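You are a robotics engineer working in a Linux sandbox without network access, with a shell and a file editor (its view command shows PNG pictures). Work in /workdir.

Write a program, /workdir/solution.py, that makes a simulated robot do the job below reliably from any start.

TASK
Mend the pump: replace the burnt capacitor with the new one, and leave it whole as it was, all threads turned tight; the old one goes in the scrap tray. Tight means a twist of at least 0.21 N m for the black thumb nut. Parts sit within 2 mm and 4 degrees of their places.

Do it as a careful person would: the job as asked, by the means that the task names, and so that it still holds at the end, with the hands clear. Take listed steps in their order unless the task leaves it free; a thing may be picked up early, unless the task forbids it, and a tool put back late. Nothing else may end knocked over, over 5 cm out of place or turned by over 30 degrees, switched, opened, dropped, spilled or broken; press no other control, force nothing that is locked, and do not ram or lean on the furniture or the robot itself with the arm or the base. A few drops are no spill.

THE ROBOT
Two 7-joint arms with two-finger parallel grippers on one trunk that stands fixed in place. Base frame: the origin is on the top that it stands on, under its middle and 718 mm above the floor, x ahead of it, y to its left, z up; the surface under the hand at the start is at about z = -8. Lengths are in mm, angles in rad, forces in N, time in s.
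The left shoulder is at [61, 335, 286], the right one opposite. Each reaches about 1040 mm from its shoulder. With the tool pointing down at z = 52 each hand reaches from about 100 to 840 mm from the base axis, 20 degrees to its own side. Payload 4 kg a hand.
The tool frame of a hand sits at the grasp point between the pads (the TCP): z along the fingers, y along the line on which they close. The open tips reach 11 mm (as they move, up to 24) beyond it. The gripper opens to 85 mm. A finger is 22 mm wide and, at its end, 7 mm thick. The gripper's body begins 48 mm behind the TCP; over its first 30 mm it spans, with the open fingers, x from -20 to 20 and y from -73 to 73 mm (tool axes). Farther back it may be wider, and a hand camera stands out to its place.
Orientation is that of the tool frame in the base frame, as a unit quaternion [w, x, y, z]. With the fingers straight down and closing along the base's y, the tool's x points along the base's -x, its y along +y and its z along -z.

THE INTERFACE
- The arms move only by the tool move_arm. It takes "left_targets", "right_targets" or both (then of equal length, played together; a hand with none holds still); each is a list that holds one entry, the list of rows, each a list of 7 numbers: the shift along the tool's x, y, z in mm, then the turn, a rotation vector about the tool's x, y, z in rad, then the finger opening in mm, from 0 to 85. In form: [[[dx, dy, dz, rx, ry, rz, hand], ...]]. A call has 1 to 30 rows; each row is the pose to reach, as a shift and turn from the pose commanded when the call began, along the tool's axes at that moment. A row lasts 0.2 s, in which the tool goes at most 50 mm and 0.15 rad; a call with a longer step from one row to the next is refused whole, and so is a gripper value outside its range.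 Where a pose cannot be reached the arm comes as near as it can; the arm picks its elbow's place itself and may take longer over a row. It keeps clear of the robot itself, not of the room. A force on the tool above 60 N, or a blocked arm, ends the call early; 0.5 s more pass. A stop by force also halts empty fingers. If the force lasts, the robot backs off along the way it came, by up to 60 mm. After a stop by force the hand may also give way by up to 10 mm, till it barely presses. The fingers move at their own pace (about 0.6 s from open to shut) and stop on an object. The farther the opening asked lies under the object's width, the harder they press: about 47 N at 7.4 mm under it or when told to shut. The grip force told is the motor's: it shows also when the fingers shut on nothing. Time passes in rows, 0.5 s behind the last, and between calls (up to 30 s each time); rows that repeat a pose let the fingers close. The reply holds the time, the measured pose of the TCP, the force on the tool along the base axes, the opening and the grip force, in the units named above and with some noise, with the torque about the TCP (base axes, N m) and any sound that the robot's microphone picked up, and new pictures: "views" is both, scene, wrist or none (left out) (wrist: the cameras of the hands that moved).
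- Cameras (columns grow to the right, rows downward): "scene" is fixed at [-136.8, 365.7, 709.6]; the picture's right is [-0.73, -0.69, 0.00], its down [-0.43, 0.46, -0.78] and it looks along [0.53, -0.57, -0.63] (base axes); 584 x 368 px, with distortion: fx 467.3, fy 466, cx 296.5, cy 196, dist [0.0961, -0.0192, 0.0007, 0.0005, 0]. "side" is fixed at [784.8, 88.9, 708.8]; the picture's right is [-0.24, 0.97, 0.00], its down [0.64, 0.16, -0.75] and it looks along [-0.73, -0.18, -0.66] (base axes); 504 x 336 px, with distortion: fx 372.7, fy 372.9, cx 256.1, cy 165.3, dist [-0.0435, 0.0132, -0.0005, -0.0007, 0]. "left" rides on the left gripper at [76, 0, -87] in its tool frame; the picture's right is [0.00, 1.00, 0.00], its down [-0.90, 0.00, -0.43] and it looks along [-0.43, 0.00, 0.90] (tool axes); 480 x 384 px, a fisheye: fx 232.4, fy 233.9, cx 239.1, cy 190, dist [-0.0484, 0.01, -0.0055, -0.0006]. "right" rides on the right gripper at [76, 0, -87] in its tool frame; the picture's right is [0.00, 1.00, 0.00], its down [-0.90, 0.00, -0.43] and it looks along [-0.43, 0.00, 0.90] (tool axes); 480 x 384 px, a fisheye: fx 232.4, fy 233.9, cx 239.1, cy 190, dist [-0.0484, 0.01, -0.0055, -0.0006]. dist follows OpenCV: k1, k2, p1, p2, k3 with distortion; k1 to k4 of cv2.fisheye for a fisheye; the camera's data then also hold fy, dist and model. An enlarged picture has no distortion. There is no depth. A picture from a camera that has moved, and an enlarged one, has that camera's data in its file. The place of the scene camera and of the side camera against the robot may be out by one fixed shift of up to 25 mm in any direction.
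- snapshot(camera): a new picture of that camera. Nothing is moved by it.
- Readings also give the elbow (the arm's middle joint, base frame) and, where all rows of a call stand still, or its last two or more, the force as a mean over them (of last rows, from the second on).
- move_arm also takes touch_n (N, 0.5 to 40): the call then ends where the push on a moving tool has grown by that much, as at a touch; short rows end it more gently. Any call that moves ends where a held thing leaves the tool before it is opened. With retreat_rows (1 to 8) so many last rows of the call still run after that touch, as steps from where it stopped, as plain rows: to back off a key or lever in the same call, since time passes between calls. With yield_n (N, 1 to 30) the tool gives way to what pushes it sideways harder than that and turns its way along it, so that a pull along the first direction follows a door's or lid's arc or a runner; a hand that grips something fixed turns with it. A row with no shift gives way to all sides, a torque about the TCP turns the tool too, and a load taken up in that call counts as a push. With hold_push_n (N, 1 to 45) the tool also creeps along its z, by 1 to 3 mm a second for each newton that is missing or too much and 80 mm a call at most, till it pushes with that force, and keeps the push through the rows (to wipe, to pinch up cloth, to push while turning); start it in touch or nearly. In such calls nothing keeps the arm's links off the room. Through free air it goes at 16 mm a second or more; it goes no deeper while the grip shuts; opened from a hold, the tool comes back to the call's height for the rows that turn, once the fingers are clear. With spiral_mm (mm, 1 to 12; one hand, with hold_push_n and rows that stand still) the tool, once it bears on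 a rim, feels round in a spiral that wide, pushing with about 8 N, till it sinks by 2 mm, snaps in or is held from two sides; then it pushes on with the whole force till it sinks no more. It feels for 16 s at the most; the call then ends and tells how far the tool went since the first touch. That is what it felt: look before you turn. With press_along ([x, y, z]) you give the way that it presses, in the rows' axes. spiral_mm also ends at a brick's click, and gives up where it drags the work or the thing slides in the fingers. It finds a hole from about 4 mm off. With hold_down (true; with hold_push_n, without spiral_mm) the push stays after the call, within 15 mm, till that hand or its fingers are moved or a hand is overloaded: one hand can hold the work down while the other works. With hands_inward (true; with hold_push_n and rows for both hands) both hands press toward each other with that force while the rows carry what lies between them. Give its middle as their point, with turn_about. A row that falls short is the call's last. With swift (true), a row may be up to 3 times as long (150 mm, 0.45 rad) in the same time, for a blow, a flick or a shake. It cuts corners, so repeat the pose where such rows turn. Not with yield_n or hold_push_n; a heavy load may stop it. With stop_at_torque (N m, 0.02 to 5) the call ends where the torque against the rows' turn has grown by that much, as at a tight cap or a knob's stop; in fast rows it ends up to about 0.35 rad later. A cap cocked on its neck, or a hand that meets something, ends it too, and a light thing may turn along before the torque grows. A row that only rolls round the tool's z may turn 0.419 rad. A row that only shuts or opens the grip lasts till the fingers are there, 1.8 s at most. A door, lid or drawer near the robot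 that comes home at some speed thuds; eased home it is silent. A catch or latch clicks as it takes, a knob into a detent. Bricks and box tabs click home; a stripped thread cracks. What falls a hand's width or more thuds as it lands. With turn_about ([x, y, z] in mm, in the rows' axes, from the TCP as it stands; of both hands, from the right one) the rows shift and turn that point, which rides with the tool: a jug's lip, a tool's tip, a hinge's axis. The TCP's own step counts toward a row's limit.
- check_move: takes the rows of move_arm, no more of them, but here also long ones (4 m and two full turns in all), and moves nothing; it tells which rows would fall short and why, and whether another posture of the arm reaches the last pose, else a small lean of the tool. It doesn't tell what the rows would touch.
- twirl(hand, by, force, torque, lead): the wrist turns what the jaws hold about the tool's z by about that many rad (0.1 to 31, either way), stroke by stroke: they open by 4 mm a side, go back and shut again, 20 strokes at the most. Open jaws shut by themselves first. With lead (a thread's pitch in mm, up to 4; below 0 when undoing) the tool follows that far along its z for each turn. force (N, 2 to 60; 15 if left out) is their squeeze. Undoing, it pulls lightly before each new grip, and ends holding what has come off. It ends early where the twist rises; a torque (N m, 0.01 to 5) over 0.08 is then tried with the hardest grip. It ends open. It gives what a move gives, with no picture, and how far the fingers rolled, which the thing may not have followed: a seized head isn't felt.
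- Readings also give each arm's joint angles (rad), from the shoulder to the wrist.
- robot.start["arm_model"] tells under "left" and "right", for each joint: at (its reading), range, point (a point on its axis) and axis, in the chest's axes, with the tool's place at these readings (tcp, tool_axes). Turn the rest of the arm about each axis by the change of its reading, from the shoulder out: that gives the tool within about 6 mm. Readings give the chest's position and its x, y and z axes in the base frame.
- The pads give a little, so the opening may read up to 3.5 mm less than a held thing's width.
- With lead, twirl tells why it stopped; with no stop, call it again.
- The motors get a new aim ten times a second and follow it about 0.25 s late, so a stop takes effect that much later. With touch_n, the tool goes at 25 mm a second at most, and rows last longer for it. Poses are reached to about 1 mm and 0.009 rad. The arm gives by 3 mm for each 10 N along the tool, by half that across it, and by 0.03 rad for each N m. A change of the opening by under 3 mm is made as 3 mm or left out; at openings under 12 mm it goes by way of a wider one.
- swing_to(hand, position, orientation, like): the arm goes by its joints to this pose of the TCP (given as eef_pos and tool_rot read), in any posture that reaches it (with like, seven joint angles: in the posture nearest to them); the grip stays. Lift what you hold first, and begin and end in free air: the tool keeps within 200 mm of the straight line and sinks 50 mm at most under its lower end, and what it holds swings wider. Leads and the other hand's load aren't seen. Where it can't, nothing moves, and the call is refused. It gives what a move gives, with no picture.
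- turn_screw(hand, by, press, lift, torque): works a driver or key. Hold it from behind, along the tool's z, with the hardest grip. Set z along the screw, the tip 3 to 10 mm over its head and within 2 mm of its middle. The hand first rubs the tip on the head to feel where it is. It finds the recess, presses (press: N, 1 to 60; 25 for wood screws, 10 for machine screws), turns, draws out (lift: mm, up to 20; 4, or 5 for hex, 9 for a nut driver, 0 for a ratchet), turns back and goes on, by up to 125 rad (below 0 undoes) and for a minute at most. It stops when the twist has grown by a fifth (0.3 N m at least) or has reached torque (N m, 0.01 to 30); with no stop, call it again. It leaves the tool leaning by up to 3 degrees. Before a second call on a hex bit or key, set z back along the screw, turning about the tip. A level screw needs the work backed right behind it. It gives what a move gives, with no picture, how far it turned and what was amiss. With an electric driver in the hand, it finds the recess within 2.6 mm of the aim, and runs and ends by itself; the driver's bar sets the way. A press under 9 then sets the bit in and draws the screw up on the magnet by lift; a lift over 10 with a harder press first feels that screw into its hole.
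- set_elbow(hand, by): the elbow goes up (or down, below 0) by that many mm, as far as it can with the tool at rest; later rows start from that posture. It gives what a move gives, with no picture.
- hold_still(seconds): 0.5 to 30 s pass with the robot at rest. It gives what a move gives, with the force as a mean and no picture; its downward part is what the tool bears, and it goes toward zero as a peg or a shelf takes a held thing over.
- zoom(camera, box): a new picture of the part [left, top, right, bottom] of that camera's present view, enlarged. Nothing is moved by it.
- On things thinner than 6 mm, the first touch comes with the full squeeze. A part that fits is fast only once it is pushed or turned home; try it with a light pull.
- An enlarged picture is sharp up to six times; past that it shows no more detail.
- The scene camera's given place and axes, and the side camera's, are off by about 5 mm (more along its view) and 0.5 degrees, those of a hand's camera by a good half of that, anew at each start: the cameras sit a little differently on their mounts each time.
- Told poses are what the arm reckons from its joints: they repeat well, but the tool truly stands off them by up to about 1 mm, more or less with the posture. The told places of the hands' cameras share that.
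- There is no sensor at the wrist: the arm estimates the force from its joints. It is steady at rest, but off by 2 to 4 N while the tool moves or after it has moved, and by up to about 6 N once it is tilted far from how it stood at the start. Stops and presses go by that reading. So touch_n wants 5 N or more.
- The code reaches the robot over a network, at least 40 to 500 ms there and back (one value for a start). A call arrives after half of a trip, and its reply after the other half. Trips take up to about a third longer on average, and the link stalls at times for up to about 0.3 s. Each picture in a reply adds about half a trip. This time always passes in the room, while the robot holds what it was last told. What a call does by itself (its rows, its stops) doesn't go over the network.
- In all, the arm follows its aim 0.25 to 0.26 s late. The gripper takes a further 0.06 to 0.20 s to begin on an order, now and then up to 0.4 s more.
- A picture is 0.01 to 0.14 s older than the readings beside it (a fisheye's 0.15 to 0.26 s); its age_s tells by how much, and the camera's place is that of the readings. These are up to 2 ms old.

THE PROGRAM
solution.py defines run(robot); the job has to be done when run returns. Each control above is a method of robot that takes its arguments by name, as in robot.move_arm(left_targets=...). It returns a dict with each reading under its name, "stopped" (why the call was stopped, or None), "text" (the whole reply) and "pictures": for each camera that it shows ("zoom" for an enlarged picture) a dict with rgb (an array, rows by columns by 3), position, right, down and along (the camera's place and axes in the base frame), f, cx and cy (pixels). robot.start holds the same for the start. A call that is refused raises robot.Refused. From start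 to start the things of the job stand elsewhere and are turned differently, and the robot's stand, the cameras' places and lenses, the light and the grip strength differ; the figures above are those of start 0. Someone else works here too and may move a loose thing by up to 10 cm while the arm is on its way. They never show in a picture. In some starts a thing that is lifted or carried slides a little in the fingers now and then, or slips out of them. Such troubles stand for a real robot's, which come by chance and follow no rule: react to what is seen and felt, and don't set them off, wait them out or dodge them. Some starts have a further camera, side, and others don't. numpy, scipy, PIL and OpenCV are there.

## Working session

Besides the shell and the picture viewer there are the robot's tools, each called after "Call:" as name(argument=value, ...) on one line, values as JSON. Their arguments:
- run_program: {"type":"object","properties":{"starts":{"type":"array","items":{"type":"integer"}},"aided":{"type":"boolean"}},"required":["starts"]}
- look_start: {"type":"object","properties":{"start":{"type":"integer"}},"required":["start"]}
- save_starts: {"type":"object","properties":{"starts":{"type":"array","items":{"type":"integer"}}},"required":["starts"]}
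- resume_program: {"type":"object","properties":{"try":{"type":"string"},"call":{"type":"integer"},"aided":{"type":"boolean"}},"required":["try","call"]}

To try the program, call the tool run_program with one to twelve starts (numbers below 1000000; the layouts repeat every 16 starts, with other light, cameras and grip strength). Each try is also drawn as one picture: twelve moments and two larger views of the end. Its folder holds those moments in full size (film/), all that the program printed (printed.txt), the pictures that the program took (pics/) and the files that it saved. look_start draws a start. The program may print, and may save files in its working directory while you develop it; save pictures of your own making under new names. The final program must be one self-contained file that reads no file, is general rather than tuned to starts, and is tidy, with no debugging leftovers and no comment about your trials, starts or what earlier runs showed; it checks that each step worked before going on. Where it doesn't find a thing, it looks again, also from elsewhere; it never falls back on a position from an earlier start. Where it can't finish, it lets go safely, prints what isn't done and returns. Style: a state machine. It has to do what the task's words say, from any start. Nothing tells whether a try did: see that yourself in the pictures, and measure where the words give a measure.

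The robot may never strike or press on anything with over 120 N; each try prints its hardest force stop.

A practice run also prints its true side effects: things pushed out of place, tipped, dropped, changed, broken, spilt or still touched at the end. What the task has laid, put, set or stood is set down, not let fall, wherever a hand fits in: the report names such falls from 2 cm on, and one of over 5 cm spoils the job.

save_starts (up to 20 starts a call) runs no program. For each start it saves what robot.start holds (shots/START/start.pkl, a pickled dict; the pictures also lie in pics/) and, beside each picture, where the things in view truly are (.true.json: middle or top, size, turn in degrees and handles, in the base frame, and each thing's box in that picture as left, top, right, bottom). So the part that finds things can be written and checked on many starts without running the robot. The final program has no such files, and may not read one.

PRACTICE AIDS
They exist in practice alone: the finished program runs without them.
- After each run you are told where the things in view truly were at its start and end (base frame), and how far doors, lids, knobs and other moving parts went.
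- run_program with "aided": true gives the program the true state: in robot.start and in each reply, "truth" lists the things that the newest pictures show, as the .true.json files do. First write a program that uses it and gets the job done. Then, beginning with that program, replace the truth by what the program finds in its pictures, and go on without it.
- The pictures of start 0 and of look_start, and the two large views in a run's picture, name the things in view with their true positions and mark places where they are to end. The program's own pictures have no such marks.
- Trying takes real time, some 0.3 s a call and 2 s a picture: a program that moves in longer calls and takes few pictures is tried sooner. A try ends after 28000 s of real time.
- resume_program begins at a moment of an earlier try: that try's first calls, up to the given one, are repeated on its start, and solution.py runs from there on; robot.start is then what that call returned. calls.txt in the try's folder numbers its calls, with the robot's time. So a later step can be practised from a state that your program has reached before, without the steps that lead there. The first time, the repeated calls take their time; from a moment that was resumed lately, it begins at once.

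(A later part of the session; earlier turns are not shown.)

```bash
cd /workdir && cat src/30_motion.py src/40_eye.py src/45_parts.py
```

```text
# ---------------------------------------------------------------- moving

class Rig:
    """The robot with its latest readings, its two arms and what is known to stand in their way."""

    def __init__(self, robot):
        self.robot, self.readings = robot, dict(robot.start)
        self.table = 0.0
        self.solids = {}
        chest = pose(robot.start["chest position"], np.array(robot.start["chest axes"]).T)
        self.arms = [Arm(self, name, Chain(robot.start["arm_model"][name], chest)) for name in HANDS]
        self.arms[0].other, self.arms[1].other = self.arms[1], self.arms[0]

    def call(self, control, **arguments):
        try:
            reply = getattr(self.robot, control)(**arguments)
        except self.robot.Refused as refusal:
            raise Trouble(f"{control} was refused: {refusal}") from None
        self.readings.update(reply)
        return reply

    def distance(self, points, ignore=()):
        """From each point to the nearest thing on the table."""
        return np.min([np.full(np.shape(points)[:-1], 1e3)]
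                      + [solid.distance(points) for name, solids in self.solids.items() if name not in ignore
                         for solid in solids], axis=0)


class Arm:
    def __init__(self, rig, name, chain):
        self.rig, self.name, self.chain, self.other = rig, name, chain, None
        self.side = 1 if name == "left" else -1
        self.opening = min(85.0, self.width)
        self.holds, self.grasp, self.held_width, self.load = None, None, 0.0, ()
        self.aim = self.pose
        self.eye = Eye(self, rig.readings["pictures"][name])

    def reading(self, what):
        return np.array(self.rig.readings[f"{self.name}_{what}"], float)

    @property
    def pose(self):
        return pose(self.reading("eef_pos"), Rotation.from_quat(np.roll(self.reading("tool_rot"), -1)).as_matrix())

    @property
    def joints(self):
        return self.reading("joint angles")

    @property
    def width(self):
        return float(self.reading("grip_width"))

    @property
    def squeezes(self):
        return self.reading("finger_force") > 5 and self.width > 8

    @property
    def posture(self):
        """The elbow-up posture for the present pose."""
        q, room = self.chain.solve(self.pose)
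        q[0, 6] = self.joints[6] + wrap(q[0, 6] - self.joints[6])
        return q[0] if room[0] > -1 else self.joints

    def balls(self):
        centres, radii, _ = self.chain.balls(self.joints, self.width, self.load)
        return centres[0], radii

    def clearance(self, q, opening, ignore=(), other=True):
        """For each posture, the least distance to the things on the table and to the rest of the robot.

        The robot's own parts count 12 mm nearer than they are. With other=False the other arm is taken
        to be out of the way but for its column."""
        centres, radii, n = self.chain.balls(q, opening, self.load)
        hand, links, link_radii = centres[:, :n], centres[:, :n + 14], radii[:n + 14]
        sway = np.r_[np.zeros(n), np.linspace(0, 60, 6)]
        gaps = [self.rig.distance(centres[:, :n + 6], ignore) - radii[:n + 6] - sway,
                ball_gaps(links, link_radii, *(part[0 if other else -6:] for part in self.other.balls())) - 12,
                ball_gaps(hand, radii[:n], centres[:, n + 9:], radii[n + 9:]) - 12]
        gaps += [solid.distance(links) - link_radii - 12 for solid in MAST]
        above = hand[..., 2] - radii[:n] - self.rig.table
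        gaps.append(np.where((above > -1) & (radii[:n] < 16), 1e3, above) if "table" in ignore else above)
        return np.min([g.min(1) for g in gaps], axis=0)

    def rate(self, poses, opening, ignore=(), back=60.0):
        """How good each tool pose is, by the joints' room and the clearance there and that far back; -inf if unfit."""
        poses = np.reshape(poses, (-1, 4, 4))
        q, room = self.chain.solve(poses)
        rating, fit = np.full(len(poses), -np.inf), np.flatnonzero(room > 0.03)
        if len(fit):
            q_back, room_back = self.chain.solve(poses[fit] @ shift(z=-back), q[fit])
            room = np.minimum(room[fit], room_back)
            free = np.minimum(*(self.clearance(p, opening, ignore, other=False) for p in (q[fit], q_back)))
            rating[fit] = np.where((room > 0.03) & (free > 0), 0, -np.inf) + 10 * np.log(np.clip(room / 0.5, 0.01, 1))
            rating[fit] += 8 * np.log(np.clip((free + 2) / 27, 0.01, 1)) - 0.5 * np.abs(q[fit, 6] - self.joints[6])
        return rating

    def choose(self, poses, opening, costs=0.0, ignore=(), back=60.0):
        """The best of the tool poses."""
        rating = self.rate(poses, opening, ignore, back) - costs
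        if rating.max() == -np.inf:
            raise Trouble(f"the {self.name} hand finds no room there")
        return poses[rating.argmax()]

    def act(self, control, **arguments):
        """One of the robot's own manoeuvres."""
        reply = self.rig.call(control, hand=self.name, **arguments)
        self.aim = self.pose
        return reply

    def play(self, poses, opening=None, **options):
        """Runs through the poses, and tells why the robot stopped, if it did."""
        if opening is not None:
            self.opening = float(np.clip(opening, 0, 85))
        for first in range(0, len(poses), 30):
            part = poses[first:first + 30]
            moves = [inverse(self.aim) @ T for T in part]
            rows = [[*map(float, D[:3, 3]), *map(float, turn_vector(D[:3, :3])), self.opening] for D in moves]
            reply = self.rig.call("move_arm", **{f"{self.name}_targets": [rows]}, **options)
            stop = reply["stopped"] or ("out of reach" if "out of reach" in reply["text"] else None)
            self.aim = self.pose if stop or "hold_push_n" in options else part[-1]
            if self.holds and self.width < self.held_width - 3:
                raise Trouble(f"the {self.holds} slipped out of the {self.name} hand")
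            if stop:
                return stop
        return None

    def go(self, T, opening=None, step=40.0, within=None):
        """Straight to the pose; with within (mm), corrected until it reads that near."""
        stop = self.play(line(self.aim, T, step), opening)
        for _ in range(2 if within else 0):
            distance, angle = gap(self.pose, T)
            if stop or distance + 30 * angle < within + 0.1:
                break
            stop = self.play([self.aim @ inverse(self.pose) @ T] * 2)
        if stop:
            raise Trouble(f"the {self.name} arm stopped short: {stop}")

    def advance(self, distance, step=40.0):
        self.go(self.aim @ shift(z=distance), step=step)

    def grip(self, opening):
        self.play([self.aim], opening)

    def feel(self, T, step=1.2, force=7.0):
        """Slowly toward the pose; tells whether the tool met something on the way."""
        stop = self.play(line(self.aim, T @ inverse(self.pose) @ self.aim, step), touch_n=force)
        if stop and "as was asked" not in stop:
            raise Trouble(f"the {self.name} arm stopped short: {stop}")
        return bool(stop)

    def lift_elbow(self, ignore=()):
        """Left to itself, the elbow swings out and down as the hand moves and rolls."""
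        wanted, T = self.posture, self.aim
        if abs(self.joints[2]) < 0.5 or abs(wanted[6]) > 3.0:
            return
        way = np.linspace(self.joints, wanted, 12)
        free = self.clearance(way, self.width, ignore)
        if free.min() > min(15, free[0] - 3):
            self.act("swing_to", position=T[:3, 3].tolist(), like=wanted.tolist(),
                     orientation=np.roll(Rotation.from_matrix(T[:3, :3]).as_quat(), 1).tolist())
            self.aim = T

    def route(self, goal, opening, ignore=()):
        """Postures from here to the goal posture that keep clear of everything, or None."""
        here = self.posture
        ends = self.chain.forward([here, goal])[0]
        end_gaps = self.clearance(np.array([here, goal]), opening, ignore)
        for middle in (None, (330, 100 * self.side, 420), (330, 400 * self.side, 420), (430, -120 * self.side, 400)):
            for height in (None, 150, 220, 300, 380):
                stops = [here, goal]
                if height:
                    raised = [shift(z=max(25, height + self.rig.table - T[2, 3])) @ T for T in ends]
                    q, room = self.chain.solve(raised, np.array(stops))
                    if room.min() < -0.5:
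                        continue
                    stops[1:1] = q
                if middle:
                    q = self.chain.solve(downward(middle, 0))[0][0]
                    q[6] = (here[6] + goal[6]) / 2
                    stops.insert(len(stops) // 2, q)
                path = np.vstack([np.linspace(a, b, 2 + int(np.abs(b - a).max() / 0.02))[1:]
                                  for a, b in zip(stops, stops[1:])])
                places = self.chain.forward(path)[0][:, :3, 3]
                wanted = np.minimum(20, np.min([g - 3 + 0.12 * np.linalg.norm(places - T[:3, 3], axis=1)
                                                for g, T in zip(end_gaps, ends)], axis=0))
                if np.all(self.clearance(path, opening, ignore) >= wanted):
                    return path
        return None

    def travel(self, T, opening=None, within=None, ignore=()):
        """Round the obstacles to the pose, with the elbow up."""
        goal, room = self.chain.solve(T)
        path = self.route(goal[0], max(self.width, opening or 0), ignore) if room[0] > 0 else None
        if path is None:
            raise Trouble(f"the {self.name} arm has no free way")
        poses, along = [self.aim], list(self.chain.forward(path)[0][:-1]) + [T]
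        for now, ahead in zip(along, along[1:]):
            distance, angle = gap(poses[-1], ahead)
            if distance > 44 or angle > 0.135:
                poses.append(now)
        self.lift_elbow(ignore)
        for leg in np.array_split(poses[1:] + [T], 1 + len(poses) // 14):
            stop = self.play(leg, opening)
            if stop:
                raise Trouble(f"the {self.name} arm stopped on its way: {stop}")
            self.lift_elbow(ignore)
        if within:
            self.go(T, within=within)


def ball_gaps(centres, radii, others, other_radii):
    """For each ball of each posture, the gap to the nearest of the other balls."""
    square = ((centres ** 2).sum(-1)[..., None] + (others ** 2).sum(-1)[..., None, :]
              - 2 * centres @ np.swapaxes(others, -1, -2))
    return (np.sqrt(np.maximum(square, 0)) - other_radii).min(-1) - radii

# ---------------------------------------------------------------- cameras

class View:
    """A picture of a hand camera. Its pose is the told one, put right by the eye's calibration."""

    def __init__(self, picture, eye):
        self.rgb, self.eye, self.tool = picture["rgb"], eye, eye.arm.pose
        self.told = frame(picture["position"], picture["along"], picture["right"])
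        self.focal = np.array([picture["f"], picture.get("fy", picture["f"])])
        self.centre = np.array([picture["cx"], picture["cy"]])
        self.bend = picture["dist"] if picture.get("model") == "fisheye" else None

    @property
    def pose(self):
        return nudged(self.told, self.eye.correction)

    def project(self, points, camera=None):
        p = apply(inverse(self.pose if camera is None else camera), points)
        if self.bend is None:
            return self.centre + self.focal * p[..., :2] / np.maximum(p[..., 2:], 1e-3)
        off = np.hypot(p[..., :1], p[..., 1:2]) + 1e-9
        angle = np.minimum(np.arctan2(off, p[..., 2:]), 1.4)
        return self.centre + self.focal * p[..., :2] / off * angle * np.polyval([*self.bend[::-1], 1], angle ** 2)

    def rays(self, pixels):
        p = (np.asarray(pixels, float) - self.centre) / self.focal
        if self.bend is not None:
            bent = angle = np.linalg.norm(p, axis=-1, keepdims=True) + 1e-9
            for _ in range(6):
                angle = bent / np.polyval([*self.bend[::-1], 1], angle ** 2)
            p = p / bent * np.tan(angle)
        return unit(np.concatenate([p, np.ones_like(p[..., :1])], -1)) @ self.pose[:3, :3].T

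    def at_height(self, pixels, z):
        rays, origin = self.rays(pixels), self.pose[:3, 3]
        return origin + rays * (z - origin[2]) / rays[..., 2:]


class Eye:
    def __init__(self, arm, picture):
        self.arm, self.correction = arm, np.zeros(6)
        self.first = View(picture, self)
        self.mount = inverse(arm.pose) @ self.first.told

    def look(self):
        return View(self.arm.rig.call("snapshot", camera=self.arm.name)["pictures"][self.arm.name], self)

    def zoom(self, point, radius):
        """An enlarged picture of the ball of that radius round the point."""
        camera = nudged(self.arm.pose @ self.mount, self.correction)
        middle = self.first.project(point, camera)
        half = np.clip(self.first.focal[0] * radius / np.linalg.norm(point - camera[:3, 3]), 25, 130)
        size = np.array(self.first.rgb.shape[1::-1])
        middle = np.clip(middle, half, size - half)
        box = [int(round(v)) for v in (*(middle - half), *(middle + half))]
        return View(self.arm.rig.call("zoom", camera=self.arm.name, box=box)["pictures"]["zoom"], self)



# ---------------------------------------------------------------- the parts, in mm at size 1

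# The frames of the pump, the cover and the nut coincide when all is assembled: the origin lies where the stud
# leaves the cover, and x points at the pump's brass end. A capacitor's origin lies between its blades, x goes
# from one blade to the other and z points at its top.
PUMP_HEIGHT, STUD_HEIGHT = 183.0, 9.0
COVER_HEIGHT, COVER_WIDTH, COVER_MIDDLE = 63.0, 56.0, -23.6
NUT_HEIGHT, NUT_WIDTH = 16.6, 28.5
CAN_LENGTH, CAN_RADIUS = 49.0, 14.8
BLADE_LENGTH, BLADE_WIDTH, BLADE_GAP = 10.2, 5.8, 11.4
SOCKET = np.array([-40.3, 0.0, -57.8])
SIGN = np.array([(-43.3, 11.77, 0), (-30.7, -11.23, 0), (-55.9, -11.23, 0)])

# Boxes (middle, three half sizes) and cylinders (one end, the other end, radius) that contain each thing.
CAN_SHAPE = [((0, 0, 0), (0, 0, CAN_LENGTH), CAN_RADIUS), ((0, 0, -BLADE_LENGTH), (0, 0, 0), 6)]
SHAPES = {
    "pump": [((-122, 0, -115), (78, 0, -115), 49), ((78, 0, -115), (101, 0, -115), 17),
             ((62, 0, -115), (62, 0, -55), 17), ((-2, 0, -179), (75, 54, 4)), ((-10, 0, -165), (50, 30, 18)),
             ((COVER_MIDDLE, 0, -67), (48, 28, 10))],
    "stud": [((0, 0, -57), (0, 0, STUD_HEIGHT), 3)],
    "cover": [((COVER_MIDDLE, 0, -COVER_HEIGHT / 2), (47.5, COVER_WIDTH / 2, COVER_HEIGHT / 2))],
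    "nut": [((0, 0, 0), (0, 0, NUT_HEIGHT), 15)],
    "old": CAN_SHAPE,
    "new": CAN_SHAPE,
    "tray": [((0, 0, 13), (50, 50, 13))],
    "block": [((0, 0, 4), (35, 35, 4)), ((0, 0, 0), (0, 0, 21), 16)],
}


def solids_of(name, T, size):
    return [rod(*apply(T, np.multiply(part[:2], size)), part[2] * size) if len(part) == 3
            else Solid(T @ pose(np.multiply(part[0], size)), *np.multiply(part[1], size)) for part in SHAPES[name]]


def balls_of(name, T, size):
    """Balls (x, y, z, radius) that fill the thing."""
    grid = (np.mgrid[-72:25:12, -18:19:12, -55:50:8].reshape(3, -1).T if name == "cover"
            else np.outer(np.arange(-9, 48, 4), Z)) * size
    depth = -np.min([solid.distance(grid) for solid in solids_of(name, np.eye(4), size)], axis=0)
    keep = (depth > 4) & (depth < 16)
    return np.c_[apply(T, grid[keep]), depth[keep]]


def can_points(size):
    """The capacitor's body, with its rounded top."""
    return size * np.vstack([ring(CAN_RADIUS - 0.8), ring(CAN_RADIUS, 0.8), ring(CAN_RADIUS, CAN_LENGTH - 3),
                             ring(CAN_RADIUS - 0.9, CAN_LENGTH - 0.9), ring(CAN_RADIUS - 3, CAN_LENGTH)])
```

```bash
cd /workdir && cat src/50_see.py src/70_bench.py
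```

```text
# ---------------------------------------------------------------- reading pictures

def sample(image, pixels):
    """The picture's values at the pixels, NaN outside it."""
    pixels = np.asarray(pixels, float)
    return ndimage.map_coordinates(image, [pixels[..., 1], pixels[..., 0]], order=1, cval=np.nan)


def shades(view, blur=1.0):
    return np.moveaxis(cv2.GaussianBlur(view.rgb.astype(np.float32), (0, 0), blur), -1, 0)


def yellowness(view, blur=1.0):
    r, g, b = shades(view, blur)
    return (np.minimum(r, g) - b) / (np.maximum(r, g) + 20)


def outlines(mask, least):
    found = cv2.findContours(mask.astype(np.uint8), cv2.RETR_EXTERNAL, cv2.CHAIN_APPROX_NONE)[0]
    return [c for c in found if cv2.contourArea(c) >= least]


def steps(image, starts, normals, reach, signed=True):
    """Along each normal, the offset and size of the steepest fall of the picture within reach (pixels)."""
    offsets = np.arange(-reach - 1.0, reach + 1.1, 0.5)
    profile = sample(image, starts[:, None] + offsets[:, None] * normals[:, None])
    fall = np.nan_to_num(profile[:, :-2] - profile[:, 2:])
    fall = fall if signed else np.abs(fall)
    best = fall[:, 1:-1].argmax(1) + 1
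    before, peak, after = (fall[np.arange(len(fall)), best + k] for k in (-1, 0, 1))
    fine = np.clip(0.5 * (after - before) / np.maximum(2 * peak - before - after, 1e-6), -1, 1)
    return offsets[best + 1] + 0.5 * fine, peak


def warning_signs(view):
    """The corners (pixels) of each yellow warning triangle, beginning at the tip that its bolt points at."""
    yellow, (red, _, blue) = yellowness(view), shades(view)
    signs = []
    for outline in outlines(yellow > 0.33, 300):
        area, corners = cv2.minEnclosingTriangle(outline.astype(np.float32))
        corners = corners.reshape(3, 2).astype(float)
        if cv2.contourArea(outline) < 0.8 * area:
            continue
        if np.linalg.det(corners[1:] - corners[0]) < 0:
            corners = corners[::-1]
        inner = np.zeros(red.shape, np.uint8)
        cv2.fillPoly(inner, [np.int32(0.8 * corners + 0.2 * corners.mean(0))], 1)
        bolt = np.argwhere((inner > 0) & (red < 0.6 * np.median(red[inner > 0])))[:, ::-1]
        if len(bolt) < 0.01 * area:
            continue
        even = (bolt - bolt.mean(0)) @ np.linalg.pinv(corners - corners.mean(0))
        corners = np.roll(corners, -even.var(0).argmax(), 0)
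        for reach in (5, 2):
            sides = []
            for a, b in zip(corners, np.roll(corners, -1, 0)):
                along = a + np.linspace(0.12, 0.88, 30)[:, None] * (b - a)
                normal = np.tile(unit(b - a)[::-1] * [1, -1], (30, 1))
                edge = along + steps(-blue / np.maximum(red, 1), along, normal, reach)[0][:, None] * normal
                dx, dy, x, y = cv2.fitLine(edge.astype(np.float32), cv2.DIST_HUBER, 0.4, 0.01, 0.001).ravel()
                sides.append([dy, -dx, y * dx - x * dy])
            corners = np.cross(np.roll(sides, 1, 0), sides)
            corners = corners[:, :2] / corners[:, 2:]
        signs.append(corners)
    return signs


def ring(radius, z=0.0, n=40):
    return np.array([radius * heading(a) + z * Z for a in np.arange(n) * 2 * math.pi / n])


def oblong(x0, x1, y0, y1, z=0.0):
    return np.array([(x0, y0, z), (x1, y0, z), (x1, y1, z), (x0, y1, z)], float)


def silhouette(view, T, points, count=90):
    """Points of a convex body that lie evenly along its outline in the picture, and the outward normals there."""
    pixels = view.project(apply(T, points))
    hull = cv2.convexHull(pixels.astype(np.float32), returnPoints=False).ravel()
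    ahead = np.roll(hull, -1)
    edges = pixels[ahead] - pixels[hull]
    lengths = np.linalg.norm(edges, axis=1) + 1e-9
    ends = np.cumsum(lengths)
    marks = (np.arange(count) + 0.5) / count * ends[-1]
    k = np.searchsorted(ends, marks)
    rest = ((ends[k] - marks) / lengths[k])[:, None]
    return points[hull[k]] * rest + points[ahead[k]] * (1 - rest), unit(edges[k])[:, ::-1] * [1, -1]


def edge_scores(slopes, pixels, normals, signed=True):
    """How plainly (up to 1) the picture has edges with these normals at these pixels, as a mean over the last axis."""
    dx, dy = (np.nan_to_num(sample(slope, pixels)) for slope in slopes)
    across, along = -dx * normals[:, 0] - dy * normals[:, 1], dy * normals[:, 0] - dx * normals[:, 1]
    plain = (np.maximum(across, 0) if signed else np.abs(across)) - 0.5 * np.abs(along)
    return (np.maximum(plain, 0) / (np.abs(plain) + 0.03)).mean(-1)


def fit_outlines(view, image, parts, T, spread, slack=5.0, signed=True):
    """Moves the pose T until the outlines of its convex parts (point clouds) lie on edges of the picture.

    With signed, the picture is brighter within the outlines. spread says how far T may be off along and about its
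    own axes, slack (mm) how far off it may look. Gives the pose and the share of the outlines that was found."""
    spread, step, camera = np.array(spread, float), np.zeros(6), view.pose
    slack *= view.focal[0] / np.linalg.norm(T[:3, 3] - camera[:3, 3])
    for reach in (None, 6, 4, 2, 2):
        now = nudged(T, step * spread)
        points, normals = map(np.vstack, zip(*(silhouette(view, now, part) for part in parts)))
        pixels = view.project(apply(now, points), camera)
        if reach:
            offsets, falls = steps(image, pixels, normals, reach, signed)
            weights = np.clip(falls / 0.05, 0, 1)
        else:
            slopes = np.gradient(cv2.GaussianBlur(image, (0, 0), 1.5))[::-1]
            shifts = np.mgrid[-slack:slack:2, -slack:slack:2].reshape(2, -1).T
            scores = edge_scores(slopes, pixels + shifts[:, None], normals, signed)
            offsets, weights = normals @ shifts[scores.argmax()], np.ones(len(points))

        def misses(x):
            return ((view.project(apply(nudged(T, x * spread), points), camera) - pixels) * normals).sum(1) - offsets

        for _ in range(4):
            miss = misses(step)
            J = np.column_stack([(misses(step + d) - miss) / 1e-4 for d in np.eye(6) * 1e-4])
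            w = 0.1 * weights / (1 + (miss / (0.3 * (reach or 1e3))) ** 2)
            step = step - np.linalg.solve(J.T @ (J * w[:, None]) + np.eye(6), J.T @ (w * miss) + step)
    return nudged(T, step * spread), float(np.mean((np.abs(misses(step)) < 1.5) * weights))


def lightness(view, blur=1.0):
    return np.log(shades(view, blur).mean(0) + 8)


def whiteness(view, blur=1.0):
    return np.log(shades(view, blur).min(0) + 40)


def fit_sign(view, corners, T, size, spread):
    """The cover's pose near T that puts its warning sign on these corners, and the miss in pixels."""
    def misses(x):
        return np.r_[(view.project(apply(nudged(T, x * spread), SIGN * size)) - corners).ravel(), 0.4 * x]

    step = least_squares(misses, np.zeros(6)).x
    return nudged(T, step * spread), np.linalg.norm(misses(step))


def level_covers(view, height, size, doubt):
    """The poses of the covers in view that stand upright with their top near this height."""
    covers = []
    for corners in warning_signs(view):
        places = view.at_height(corners, height)
        T = upright(places.mean(0), bearing(places[1] - places[2])) @ pose(-SIGN.mean(0) * size)
        T, miss = fit_sign(view, corners, T, size, np.array([30, 30, doubt, 0.004, 0.004, 0.5]))
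        if miss < 3:
            covers.append(T)
    return covers


def calibrate(eye, sights, cover, size):
    """Finds the camera's true mount, the cover's pose and its size from (view, sign corners) pairs."""
    scales = np.array([3, 3, 3, 0.005, 0.005, 0.005])

    def misses(x):
        eye.correction = x[5:] * scales
        sign = apply(upright(x[:3], x[3]), SIGN * x[4])
        return np.concatenate([(view.project(sign) - corners).ravel() for view, corners in sights]
                              + [x[5:], [(x[4] - size) / 0.05]])

    x = least_squares(misses, np.r_[cover[:3, 3], bearing(cover[:3, 0]), size, np.zeros(6)], loss="soft_l1").x
    return upright(x[:3], x[3]), x[4], np.median(np.abs(misses(x)))


def fit_can(view, T, size, spread, slack=5.0):
    """The white capacitor's pose near T, and the share of its outline that was found."""
    return fit_outlines(view, whiteness(view), [can_points(size)], T, spread, slack)


def blade_points(size):
    return [size * np.vstack([oblong(x - 0.45, x + 0.45, -BLADE_WIDTH / 2, BLADE_WIDTH / 2, z) for z in (0, -BLADE_LENGTH)])
            for x in (-BLADE_GAP / 2, BLADE_GAP / 2)]


def fit_blades(view, T, size, slack=1.6):
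    """The capacitor's pose, rolled and shifted so that its blades lie on edges, and how plain those are (0 to 1).

    The blades mirror their surroundings, so an edge counts whichever side of it is the brighter."""
    slopes = np.gradient(lightness(view, 1.2))[::-1]
    camera = view.pose
    pixel = np.linalg.norm(T[:3, 3] - camera[:3, 3]) / view.focal[0]

    def search(rolls, shifts):
        scores = []
        for roll in rolls:
            rolled = T @ spin(roll * Z)
            points, normals = map(np.vstack, zip(*(silhouette(view, rolled, blade, 40) for blade in blade_points(size))))
            pixels = view.project(apply(rolled, points), camera) + shifts[:, None] / pixel
            scores.append(edge_scores(slopes, pixels, normals, signed=False))
        i, k = np.unravel_index(np.argmax(scores), (len(rolls), len(shifts)))
        return rolls[i], shifts[k], scores[i][k]

    grid = np.mgrid[-1:1:13j, -1:1:13j].reshape(2, -1).T
    roll, offset, _ = search(np.radians(np.arange(-90, 90, 4)), slack * grid)
    roll, offset, score = search(roll + np.radians(np.arange(-6, 6.1, 0.75)), offset + 0.4 * grid)
    return pose(camera[:3, :2] @ offset) @ T @ spin(roll * Z), score


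# ---------------------------------------------------------------- finding, taking and putting things

ROLLS = np.arange(12) * math.pi / 6
ON_TABLE = np.array([8, 8, 1, 1e-4, 1e-4, 0.1])


class Bench:
    """Knows where the things are, and how the hands look at them, take them and put them down."""

    def __init__(self, robot):
        self.rig = Rig(robot)
        self.main, self.helper = self.rig.arms
        self.size = 1.0
        self.places = {}
        self.footprints = [np.r_[arm.chain.shoulder[:2]] for arm in self.rig.arms] + [np.zeros(2)]

    def note(self, name, T):
        self.places[name] = T
        self.rig.solids[name] = solids_of(name, T, self.size)

    def hold(self, arm, name, grasp):
        arm.holds, arm.grasp, arm.held_width = name, grasp, arm.width
        arm.load = balls_of(name, grasp, self.size)
        self.rig.solids.pop(name, None)

    def take(self, arm, name, width, squeeze=85.0):
        """Shuts the hand on the thing, which has to be about that wide."""
        arm.grip(width - squeeze)
        if not (arm.squeezes and abs(arm.width - width) < 4.5):
            raise Trouble(f"the {arm.name} hand has no proper hold of the {name}")
        self.hold(arm, name, inverse(arm.pose) @ self.places[name])

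    def let_go(self, arm, spread=12.0):
        """Opens the hand and notes where its load stays."""
        self.note(arm.holds, arm.pose @ arm.grasp)
        arm.holds, arm.load = None, ()
        arm.grip(arm.width + spread)

    def rest(self, arm):
        """Takes the arm out of the other's way."""
        rests = [downward([380, 560 * arm.side, 420], yaw) for yaw in ROLLS]
        if np.linalg.norm(arm.pose[:3, 3] - rests[0][:3, 3]) > 30:
            arm.travel(arm.choose(rests, 85))

    def stances(self, point, heights, side=None):
        """Tool poses from which the camera sees the point (best from that side), and what each costs."""
        poses, costs = [], []
        for yaw in ROLLS if side is None else bearing(side) + np.array([0, 0.4, -0.4, 0.8, -0.8]):
            for lean in (0 * X, 0.35 * X, -0.35 * X, 0.35 * Y, -0.35 * Y, 0.7 * X, -0.7 * X, 0.7 * Y, -0.7 * Y):
                for height in heights:
                    poses.append(downward(point, yaw) @ spin(lean) @ shift(z=-height))
                    costs.append(20 * np.linalg.norm(lean) + 0.08 * (height - heights[0]))
        poses = np.array(poses)
        sights = (poses @ self.main.eye.mount)[:, :3, 3] - point
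        if side is not None:
            costs = costs + 60 * np.abs(unit(sights) @ side - 0.55)
        marks = point + sights[:, None] * np.linspace(0.25, 1, 10)[:, None]
        free = np.min([self.rig.distance(marks, ("new", "old", "nut"))] + [s.distance(marks) for s in MAST], axis=(0, 2))
        return poses, costs + 2 * np.clip(15 - free, 0, 30)

    def face(self, arm, point, heights=(70, 130, 200), side=None):
        poses, costs = self.stances(point, heights, side)
        self.rest(arm.other)
        arm.travel(arm.choose(poses, 85, costs, back=0), None if arm.holds else 85)

    def free_spots(self, near):
        """Places on the table, between things that are known to stand on it, and what each costs."""
        spots = near[:2] + np.mgrid[-330:331:30, -330:331:30].reshape(2, -1).T
        hull = cv2.convexHull(np.float32(self.footprints))
        spots = np.array([(x, y, self.rig.table) for x, y in spots if cv2.pointPolygonTest(hull, (x, y), True) > 30])
        room = self.rig.distance(spots + 15 * Z)
        return spots, 0.05 * np.linalg.norm(spots - near, axis=1) + 0.3 * np.clip(90 - room, 0, None)

    def lower(self, arm, T, ignore=()):
        """Sets the load down where the tool pose T puts it, and lets go once it stands."""
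        arm.travel(shift(z=45) @ T)
        if arm.feel(shift(z=6) @ T, 5, 9) and arm.feel(shift(z=6) @ T, 5, 9):
            raise Trouble(f"something is in the way of the {arm.holds}")
        if not arm.feel(shift(z=-9) @ T):
            raise Trouble(f"the {arm.holds} finds nothing to stand on")
        self.let_go(arm)
        arm.go(shift(z=50) @ arm.aim)

    def park(self, arm, depth):
        """Stands the load, whose foot lies that far under its origin, on a free spot near the pump."""
        spots, costs = self.free_spots(self.places["pump"][:3, 3])
        poses = [upright(spot + depth * Z, yaw) @ inverse(arm.grasp) for spot in spots for yaw in ROLLS[::2]]
        self.lower(arm, arm.choose(poses, 85, np.repeat(costs, 6), ("table",)))
```

```bash
cd /workdir && cat src/80_job.py dev.py e7.py
```

```text
# ---------------------------------------------------------------- the job

NUT_GRIP, COVER_GRIP, CAN_GRIP = 13.5, 28.0, 18.0     # how far the finger tips reach down each thing
TIGHT = 0.3                                           # N m


class Job(Bench):
    def from_above(self, T, top, grip, width, rolls):
        """Tool poses that take a thing by its top, which is a point in its own frame."""
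        T = T @ pose(np.multiply(top, self.size)) @ shift(z=finger_reach(width * self.size) - grip * self.size)
        return [T @ downward((0, 0, 0), roll) for roll in rolls]

    def nut_grasps(self, T):
        return self.from_above(T, NUT_HEIGHT * Z, NUT_GRIP, NUT_WIDTH, ROLLS)

    def cover_grasps(self, T):
        return self.from_above(T, COVER_MIDDLE * X, COVER_GRIP, COVER_WIDTH, (math.pi, 0))

    def can_grasps(self, T):
        return self.from_above(T, CAN_LENGTH * Z, CAN_GRIP, 2 * CAN_RADIUS, (math.pi, 0))

    @property
    def socket(self):
        return self.places["pump"] @ pose(SOCKET * self.size)

    def note_pump(self, T, *parts):
        for name in ("pump", "stud") + parts:
            self.note(name, T)

    def reach(self, arm, T, opening, ignore=(), back=50.0):
        """The open hand goes to the pose; it feels its way over the last stretch."""
        arm.travel(T @ shift(z=-back), opening, within=0.7, ignore=ignore)
        if arm.feel(T, 5, 10) and arm.feel(T, 5, 10):
            raise Trouble(f"the {arm.name} hand met something on its way in")

    def for_turning(self, poses, way):
        """Of the tool poses at the nut, the one that leaves the wrist room for half turns that way."""
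        chain = self.main.chain
        costs = 4 * np.abs(chain.solve(poses)[0][:, 6] + 1.5 * way * chain.sense)
        return self.main.choose(poses, 45, costs, ("nut", "cover", "stud"))

    # -- states

    def measure(self):
        """Each hand looks at the warning sign from all round, to learn its camera's place and the pump's."""
        def ease(arm):
            return (arm.rate(self.can_grasps(self.socket), 40, self.rig.solids).max()
                    + arm.rate(self.nut_grasps(self.places["tray"] @ shift(z=40)), 40, self.rig.solids).max().clip(-100))

        self.helper, self.main = sorted(self.rig.arms, key=ease)
        for arm in (self.helper, self.main):
            self.rest(arm.other)
            cover = self.places["pump"]
            sign = apply(cover, SIGN.mean(0) * self.size)
            base = downward(sign, 0)
            base = base @ spin(-arm.chain.solve(shift(z=60) @ base)[0][0, 6] * arm.chain.sense * Z)
            order = -1 if arm.joints[6] > 0 else 1
            sights = []
            for roll, height, lean in ((-2.4, 60, 0 * X), (-1.6, 75, 0.4 * Y), (-0.8, 60, 0 * X), (-0.5, 75, -0.4 * X),
                                       (0.3, 75, 0.4 * X), (0.8, 60, 0 * X), (1.6, 160, 0 * X), (2.4, 60, 0 * X))[::order]:
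                poses = [base @ spin(roll * arm.chain.sense * Z) @ spin(lean) @ shift(z=-height - more) for more in (0, 50, 100)]
                try:
                    arm.travel(arm.choose(poses, 85, np.array([0, 10, 20]), back=0), 85)
                except Trouble:
                    continue
                view = arm.eye.zoom(sign, 45)
                seen = warning_signs(view)
                if seen:
                    sights.append((view, min(seen, key=lambda c: np.linalg.norm(c.mean(0) - view.project(sign)))))
            if len(sights) >= 5:
                cover, size, miss = calibrate(arm.eye, sights, cover, self.size)
                print("calibration", arm.name, len(sights), arm.eye.correction * [1, 1, 1, 100, 100, 100], cover[:3, 3], size, miss)
                if miss < 1.5:
                    self.size, self.rig.table = size, cover[2, 3] - PUMP_HEIGHT * size
                    self.note_pump(cover, "cover", "nut")
                    continue
            arm.eye.correction = np.zeros(6)
            if arm is self.main:
                raise Trouble("the warning sign was not seen well enough")

    def see_cover(self, arm, name="cover"):
        """The pose of the standing cover, from where the hand is."""
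        T = self.places["cover"]
        view = arm.eye.zoom(apply(T, SIGN.mean(0) * self.size), 45)
        covers = level_covers(view, T[2, 3], self.size, 1.0)
        if not covers:
            raise Trouble("the cover is not where it was")
        print("cover seen", (inverse(T) @ covers[0])[:3, 3], np.degrees(gap(T, covers[0])[1]))
        return covers[0]

    def unscrew(self):
        arm = self.main
        arm.travel(self.for_turning(self.nut_grasps(self.places["nut"]), -1) @ shift(z=-50), 45)
        self.note_pump(self.see_cover(arm), "cover", "nut")
        self.reach(arm, self.for_turning(self.nut_grasps(self.places["nut"]), -1), 45)
        for _ in range(8):
            arm.act("twirl", by=-25.0, force=25.0, lead=-1.0, torque=0.7)
            arm.opening = 0.0 if arm.squeezes else arm.width
            if arm.squeezes:
                break
        else:
            raise Trouble("the nut does not come off")
        self.hold(arm, "nut", inverse(self.nut_grasps(np.eye(4))[0]))
        arm.advance(-25)
        arm.eye.zoom(apply(arm.pose @ arm.grasp, 8 * Z), 30)

    def park_nut(self):
        self.park(self.main, 0.0)
        self.main.eye.zoom(self.places["nut"][:3, 3], 35)
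        self.main.eye.look()

    def take_cover(self):
        arm, ignore = self.main, ("cover", "stud", "old", "new")
        T = arm.choose(self.cover_grasps(self.places["cover"]), 75, np.array([0, 3]), ignore)
        arm.travel(T @ shift(z=-70), 75)
        self.note("cover", self.see_cover(arm))
        self.reach(arm, arm.choose(self.cover_grasps(self.places["cover"]), 75, np.array([0, 3]), ignore), 75)
        self.take(arm, "cover", COVER_WIDTH * self.size, 5.0)

    def lift_cover(self):
        arm = self.main
        self.take_cover()
        self.note_pump(self.places["cover"])
        self.note("old", self.socket)
        arm.advance(-12, 3)
        arm.advance(-(COVER_HEIGHT + STUD_HEIGHT) * self.size - 4, 12)

    def park_cover(self):
        self.park(self.main, COVER_HEIGHT * self.size)

    def pull_old(self):
        arm, ignore = self.main, ("old", "stud")
        T = arm.choose(self.can_grasps(self.socket), 44, np.array([0, 3]), ignore)
        arm.travel(T @ shift(z=-55), 44)
        arm.eye.zoom(apply(self.places["pump"], np.array([COVER_MIDDLE, 0, -58]) * self.size), 60)
        self.reach(arm, T, 44)
        self.take(arm, "old", 2 * CAN_RADIUS * self.size)
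        arm.advance(-24, 2)
        arm.advance(-65, 12)
        arm.eye.zoom(apply(self.places["pump"], np.array([COVER_MIDDLE, 0, -58]) * self.size), 60)

    def scrap_old(self):
        arm = self.main
        self.face(arm, self.places["tray"][:3, 3], (150, 220))
        arm.eye.look()
        floor = self.places["tray"] @ shift(z=3 + BLADE_LENGTH * self.size)
        poses = [floor @ spin(yaw * Z) @ inverse(arm.grasp) for yaw in np.arange(16) * math.pi / 8]
        self.lower(arm, arm.choose(poses, 45, np.tile([6, 3, 0, 3], 4), ("tray", "table")))

    def cross_grasps(self, can, relay):
        """Tool poses that take a lying capacitor, what each costs and how wide it is there.

        For the other hand to take it over, it is held near its blades, with the camera on their side."""
        axis, radius, length = can[:3, 2], CAN_RADIUS * self.size, CAN_LENGTH * self.size
        down = np.cross(axis, np.cross(axis, Z))
        ways = [(12, -axis, lean) for lean in (0, 0.2, 0.45, 0.7)]
        if relay:
            ways = [(place, end * axis, lean) for place in (12, 24, 36) for end in (1, -1)
                    for lean in (0, 0.3, -0.3, 0.6, -0.6, 0.8, -0.8)]
        poses, costs = [], []
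        for place, camera_side, lean in ways:
            for side in (0, -0.2, 0.2, -0.35, 0.35):
                for depth in (11, 8, 5, 3):
                    T = frame(apply(can, place * self.size * Z), down, camera_side) @ spin(side * X) @ spin(-lean * Y)
                    poses.append(T @ shift(z=depth - finger_reach(2 * radius)))
                    costs.append(10 * abs(lean - 0.1) + 20 * abs(side) + 0.8 * (11 - depth))
        poses, costs = np.array(poses), np.array(costs)
        tips = [(x, y, finger_reach(2 * radius)) for x in (-11, 11) for y in (-radius - 13, radius + 13)]
        keep = np.array([apply(T, tips)[:, 2].min() for T in poses]) > self.rig.table + 2
        return poses[keep], costs[keep]

    def see_can(self, arm, can, spread, slack=5.0):
        view = arm.eye.zoom(apply(can, 18 * Z), 45)
        seen, found = fit_can(view, can, self.size, spread, slack)
        rolled, blades = fit_blades(view, seen, self.size)
        print("can seen", arm.name, (inverse(can) @ seen)[:3, 3], (inverse(seen) @ rolled)[:3, 3], round(found, 2), round(blades, 2),
              np.degrees(turn_vector((inverse(can) @ rolled)[:3, :3])))
        return seen, found, rolled, blades

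    def study_new(self, arm):
        """Looks at the lying capacitor from both ends, to learn just where it lies and which end has the blades."""
        can = self.places["new"]
        lying = [1, 6, 6, 0.25, 0.15, 1e-4]
        for _ in range(2):
            can = frame(can[:3, 3], can[:3, 2], Z)
            self.face(arm, apply(can, 10 * Z), side=-can[:3, 2])
            can, found, _, blades = self.see_can(arm, can, lying, 9)
            if found > 0.45 and blades > 0.33:
                return self.note("new", frame(can[:3, 3], can[:3, 2], Z))
            can = can @ shift(z=CAN_LENGTH * self.size) @ spin(math.pi * X)
        raise Trouble("the new capacitor is not where it was")

    def pick_new(self):
        poses, costs = self.stances(self.places["new"][:3, 3], (70, 130, 200))
        arm = max(self.rig.arms, key=lambda arm: (arm.rate(poses, 85) - costs).max() + 10 * (arm is self.helper))
        self.study_new(arm)
        width, ignore = 2 * CAN_RADIUS * self.size, ("new", "table")
        poses, costs = self.cross_grasps(self.places["new"], False)
        direct = (self.helper.rate(poses, width + 14, ignore) - costs).max() > -35
        if direct:
            arm = self.helper
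        else:
            poses, costs = self.cross_grasps(self.places["new"], True)
            arm = max(self.rig.arms, key=lambda arm: (arm.rate(poses, width + 14, ignore) - costs).max())
        self.rest(arm.other)
        T = arm.choose(poses, width + 14, costs, ignore)
        arm.travel(T @ shift(z=-60), width + 14)
        can, found, _, _ = self.see_can(arm, self.places["new"], [1, 3, 3, 0.05, 0.05, 1e-4])
        if found < 0.35:
            raise Trouble("the new capacitor is not where it was")
        T = pose((can - self.places["new"])[:3, 3] * [1, 1, 0]) @ T
        self.note("new", can)
        self.reach(arm, T, width + 14, back=45)
        self.take(arm, "new", width)
        arm.advance(-60, 15)
        return None if direct else "relay_new"

    def meeting(self):
        """The poses of the helper and of the main hand for passing the capacitor."""
        giver, taker = self.helper, self.main
        cans, takes, costs = [], [], []
        for x in (240, 320, 400):
            for y in (-160, 0, 160):
                for z in (160, 240, 320):
                    for azimuth in (1.1, 1.57, 2.0):
                        for lean in (0.7, 1.0):
                            axis = math.sin(lean) * heading(azimuth * taker.side) + math.cos(lean) * Z
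                            for roll in (0, 0.4, -0.4):
                                cans.append(frame((x, y, z), axis, -Z) @ spin(roll * Z) @ inverse(frame((0, 0, 0), Z, giver.grasp[2, :3])))
                                costs.append(0.06 * z + 5 * abs(roll))
        gives = np.array(cans) @ inverse(giver.grasp)
        takes = np.array([self.can_grasps(can) for can in cans])
        rating = taker.rate(takes, 50, back=90).reshape(-1, 2) + (giver.rate(gives, 50, back=80) - costs)[:, None]
        hand, other = hand_balls(30), hand_balls(50)
        for k in (0, 1):
            between = inverse(gives[0]) @ takes[0, k]
            free = ball_gaps(apply(between, other[:, :3]), other[:, 3], hand[:, :3], hand[:, 3])[other[:, 3] > 10].min()
            rating[:, k] += min(free, 25)
            print("between", k, free)
        i, k = np.unravel_index(rating.argmax(), rating.shape)
        print("meeting", rating.max(), cans[i][:3, 3], cans[i][:3, 2])
        if rating[i, k] == -np.inf:
            raise Trouble("the hands find no place to meet")
        return gives[i], k

    def read_blades(self, looker, holder):
        """Puts the holder's grasp of the capacitor right by what the looker's camera sees of the blades."""
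        can, found, rolled, blades = self.see_can(looker, holder.pose @ holder.grasp, [2.5, 2.5, 3, 0.05, 0.05, 1e-4], 7)
        if blades < 0.33:
            raise Trouble("the capacitor's blades are not to be seen")
        holder.grasp = inverse(holder.pose) @ pose(can[:3, 3], rolled[:3, :3])

    def hand_over(self):
        giver, taker = self.helper, self.main
        self.read_blades(giver, giver)
        give, k = self.meeting()
        giver.travel(give)
        self.read_blades(giver, giver)
        can = giver.pose @ giver.grasp
        taker.travel(self.can_grasps(can)[k] @ shift(z=-85), 50)
        taker.eye.look()
        giver.eye.look()
        taker.go(self.can_grasps(can)[k] @ shift(z=-35), within=0.7)
        can, found, _, _ = self.see_can(taker, can, [3, 3, 2, 0.03, 0.03, 1e-4], 7)
        self.places["new"] = can
        taker.go(self.can_grasps(can)[k] @ shift(z=-28), within=0.7)
        if taker.feel(self.can_grasps(can)[k], 4, 10):
            raise Trouble("the hands met")
        self.take(taker, "new", 2 * CAN_RADIUS * self.size)
        giver.holds, giver.load = None, ()
        giver.grip(55)
        giver.advance(-45)
        giver.go(giver.aim @ shift(x=35))
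        print("grasp", taker.grasp[:3])
        self.read_blades(giver, taker)
        print("grasp", taker.grasp[:3])
        can, found, _, _ = self.see_can(taker, taker.pose @ taker.grasp, [1.5, 1, 1.5, 0.02, 0.03, 1e-4], 3)
        taker.grasp = inverse(taker.pose) @ can
        print("grasp", taker.grasp[:3])
        giver.advance(-50)
        self.rest(giver)

    def plug_in(self):
        arm = self.main
        poses = [self.socket @ spin(roll * Z) @ inverse(arm.grasp) for roll in (0, math.pi)]
        T = arm.choose(poses, 40, np.array([3 * (T[:3, 0] @ self.socket[:3, 0]) for T in poses]), ("stud", "pump"))
        arm.travel(shift(z=90) @ T, within=0.7)
        arm.eye.zoom(apply(self.places["pump"], np.array([COVER_MIDDLE, 0, -58]) * self.size), 60)
        self.see_can(arm, arm.pose @ arm.grasp, [1.5, 1, 1.5, 0.02, 0.03, 1e-4], 3)
        arm.go(shift(z=BLADE_LENGTH * self.size + 5) @ T, step=20, within=0.4)
        arm.eye.zoom(self.socket[:3, 3] + 25 * Z, 45)
        touched = arm.feel(shift(z=-3) @ T, 0.8)
        print("PLUG touch", touched, (inverse(T) @ arm.pose)[:3, 3])
        if arm.pose[2, 3] - T[2, 3] > BLADE_LENGTH * self.size - 2.5:
            print(arm.play([arm.aim] * 5, hold_push_n=30.0, spiral_mm=3.0))
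        else:
            print(arm.play([arm.aim] * 10, hold_push_n=35.0))
        print("PLUG pushed", (inverse(T) @ arm.pose)[:3, 3])
        self.let_go(arm)
        print("PLUG open", (inverse(T) @ arm.pose)[:3, 3])
        arm.advance(-55)
        arm.eye.zoom(self.socket[:3, 3] + 25 * Z, 60)

    def fit_cover(self):
        arm = self.main
        self.take_cover()
        arm.advance(-30, 10)
        lift = (COVER_HEIGHT + STUD_HEIGHT) * self.size
        T = self.places["pump"] @ inverse(arm.grasp)
        arm.travel(shift(z=lift + 20) @ T, within=0.7)
        view = arm.eye.zoom(apply(arm.pose @ arm.grasp, COVER_MIDDLE * X), 50)
        cover, miss = fit_sign(view, warning_signs(view)[0], arm.pose @ arm.grasp, self.size, np.array([3, 1, 3, 0.005, 0.03, 0.01]))
        print("COVER in hand", (inverse(arm.pose @ arm.grasp) @ cover)[:3], miss)
        arm.grasp = inverse(arm.pose) @ cover
        T = self.places["pump"] @ inverse(arm.grasp)
        arm.go(shift(z=lift + 5) @ T, within=0.4)
        print("COVER", arm.feel(shift(z=16) @ T, 5, 9))
        arm.go(shift(z=16) @ T, within=0.4)
        touched = arm.feel(shift(z=-4) @ T, 1.0)
        print("COVER touch", touched, (inverse(T) @ arm.pose)[:3, 3])
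        self.let_go(arm)
        arm.advance(-70)
        self.places["cover"] = self.places["pump"]
        self.note_pump(self.see_cover(arm), "cover")

    def screw_on(self):
        arm = self.main
        T = arm.choose(self.nut_grasps(self.places["nut"]), 50, ignore=("nut", "table"))
        arm.travel(T @ shift(z=-60), 50)
        arm.eye.zoom(self.places["nut"][:3, 3], 35)
        self.reach(arm, T, 50)
        self.take(arm, "nut", NUT_WIDTH * self.size)
        arm.advance(-50, 15)
        poses = [self.places["pump"] @ spin(roll * Z) @ inverse(arm.grasp) for roll in ROLLS]
        T = self.for_turning(poses, 1)
        arm.travel(shift(z=45) @ T)
        arm.eye.zoom(apply(arm.pose @ arm.grasp, 8 * Z), 30)
        arm.go(shift(z=STUD_HEIGHT * self.size + 5) @ T, within=0.4)
        print("NUT touch", arm.feel(T, 0.8, 6), (inverse(T) @ arm.pose)[:3, 3])
        arm.holds, arm.load = None, ()
        for _ in range(8):
            reply = arm.act("twirl", by=25.0, force=25.0, lead=1.0, torque=TIGHT)
            arm.opening = arm.width
            print("NUT", reply["stopped"], (inverse(T) @ arm.pose)[:3, 3])
            if reply["stopped"]:
                break
        arm.grip(50)
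        arm.advance(-60)
        arm.eye.zoom(self.places["pump"][:3, 3], 45)


# ---- development only
import pickle, time, os, builtins as _b
np.set_printoptions(precision=2, suppress=True, linewidth=220)
_log = open('log.txt', 'w')
def print(*a, **k):
    _b.print(*a, file=_log, **k); _log.flush()
TRUTH = {}; DEV = {'job': None, 'state': '', 'n': 0, 'pic': 0}
def _note(r):
    t = r.get('truth')
    if t:
        for a in (t['things'] if isinstance(t, dict) else t):
            if 'centre' in a: TRUTH[a['name']] = a
_call = Rig.call
def _logged(self, control, **k):
    try:
        r = _call(self, control, **k)
    except Exception as e:
        print('  REFUSED', control, e); raise
    _note(r); DEV['n'] += 1
    h = k.get('hand') or ('left' if 'left_targets' in k else 'right' if 'right_targets' in k else None)
    R = self.readings
    opts = {a: round(b, 2) if isinstance(b, float) else b for a, b in k.items() if 'targets' not in a and a not in ('hand', 'position', 'orientation', 'like')}
    if h and control != 'check_move':
        n = len(k.get(h + '_targets', [[]])[0])
        extra = [l for l in r['text'].split('\n') if not (l.strip().startswith(('left_', 'right_', 'chest', 'clock')) or 'joints allow' in l)]
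        print(f"  #{DEV['n']} {control} {h} n={n} {opts or ''} t={R['clock']} p={R[h+'_eef_pos']} q={np.round(R[h+'_joint angles'],2).tolist()} F={R[h+'_wrist_force']} M={R[h+'_moment']} w={R[h+'_grip_width']}/{R[h+'_finger_force']} {' | '.join(extra)}")
    elif control == 'check_move':
        print(f"  #{DEV['n']} check_move {h}", r['text'].replace('\n', ' | '))
    return r
Rig.call = _logged
def keep(name, v, **more):
    cv2.imwrite(name + '.png', v.rgb[:, :, ::-1])
    d = {k: x for k, x in v.__dict__.items() if k in ('tool', 'told', 'focal', 'centre', 'bend')}
    a = v.eye.arm; j = DEV['job']
    d.update(hand=a.name, correction=v.eye.correction.copy(), mount=v.eye.mount, width=a.width, joints=a.joints, holds=a.holds, grasp=a.grasp,
             other_tool=a.other.pose, other_joints=a.other.joints, other_width=a.other.width, other_holds=a.other.holds, other_grasp=a.other.grasp,
             table=a.rig.table, truth=dict(TRUTH), **more)
    if j: d.update(size=j.size, places=dict(j.places))
    pickle.dump(d, open(name + '.pkl', 'wb'))
    return v
def _kept(f, kind):
    def g(self, *a, **k):
        v = f(self, *a, **k); name = f"v{DEV['n']:03d}_{DEV['state']}_{kind}{self.arm.name[0]}"
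        print('  picture', name)
        return keep(name, v)
    return g
Eye.zoom = _kept(Eye.zoom, 'z'); Eye.look = _kept(Eye.look, 'f')
def save_job(job, state):
    d = dict(size=job.size, places=job.places, footprints=job.footprints, table=job.rig.table, solids={k: [(s.to_own, s.half) for s in v] for k, v in job.rig.solids.items()},
             main=job.main.name, state=state, arms=[(a.opening, a.holds, a.grasp, a.held_width, a.load, a.aim, a.eye.correction) for a in job.rig.arms])
    pickle.dump(d, open(f"job{DEV['n']:03d}_{state}.pk", 'wb'))
def truth_survey(job):
    rig = job.rig
    for k, (x, y, yaw) in enumerate([(340, 160, math.pi), (380, 160, 0), (380, 560, None)]):
        for a in sorted(rig.arms, key=lambda a: -a.side * a.pose[1, 3] * (1 if k else -1)):
            try:
                a.travel(downward([x, y * a.side, 420], -a.side * 1.2 if yaw is None else yaw)); a.eye.look()
            except Trouble as e: print('TROUBLE', e)
    t = TRUTH['blue water pump']; job.size = s = t['size'][0] / 223; rig.table = z = t['foot_top_z'][0]
    job.note_pump(upright([*TRUTH['black thumb nut']['centre'][:2], z + 183 * s], math.radians(t['yaw'])), 'cover', 'nut')
    job.footprints += [apply(job.places['pump'], [u, v, 0])[:2] for u in (-75, 75) for v in (-54, 54)]
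    for n, m in (('tray', 'scrap tray'), ('block', 'spares block')):
        if m in TRUTH: job.note(n, upright([*TRUTH[m]['centre'][:2], z], math.radians(TRUTH[m]['yaw']))); job.footprints.append(TRUTH[m]['centre'][:2])
    t = TRUTH['water pump leaflet']; L = upright(t['centre'], math.radians(t['yaw']))
    rig.solids['leaflet'] = [Solid(L @ spin([math.atan2(t['size'][2], t['size'][1]), 0, 0]), t['size'][0] / 2, math.hypot(*t['size'][1:]) / 2, 5), Solid(L @ shift(0, 45, -60), 197, 45, 60)]
    job.footprints += [apply(L, [u, -90, 0])[:2] for u in (-195, 195)]
    t = TRUTH['new capacitor']; job.footprints.append(t['centre'][:2])
    job.note('new', frame(t['centre'], heading(math.radians(t['yaw'] + 90)), Z) @ shift(z=-22))
def truth_new(job):
    t = TRUTH['new capacitor']
    poses, costs = job.stances(np.array(t['centre']), (110, 200))
    arm = max(job.rig.arms, key=lambda arm: (arm.rate(poses, 85) - costs).max() + 10 * (arm is job.helper))
    job.face(arm, np.array(t['centre']), (110, 200)); arm.eye.look(); t = TRUTH['new capacitor']; v = arm.eye.zoom(np.array(t['centre']), 60)
    fits = [fit_can(v, frame(t['centre'], heading(y), Z) @ shift(z=-24), job.size, [2, 8, 8, 0.3, 0.15, 1e-4], 9) for y in np.arange(12) * math.pi / 12]
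    job.note('new', max(fits, key=lambda f: f[1])[0])
def run(robot):
    _note(robot.start); job = DEV['job'] = Job(robot)
    for a in job.rig.arms: keep('v000_start_f' + a.name[0], a.eye.first)
    DEV['state'] = 'survey'; truth_survey(job)
    for state in 'measure unscrew park_nut lift_cover park_cover pull_old scrap_old pick_new hand_over plug_in fit_cover screw_on'.split():
        DEV['state'] = state; print('STATE', state, time.ctime()); save_job(job, state)
        try:
            if state == 'pick_new': truth_new(job)
            if getattr(job, state)(): raise Trouble('relay wanted')
        except Trouble as e:
            print('TROUBLE', e); _b.print(state, e)
            for a in job.rig.arms: a.eye.look()
            return
```

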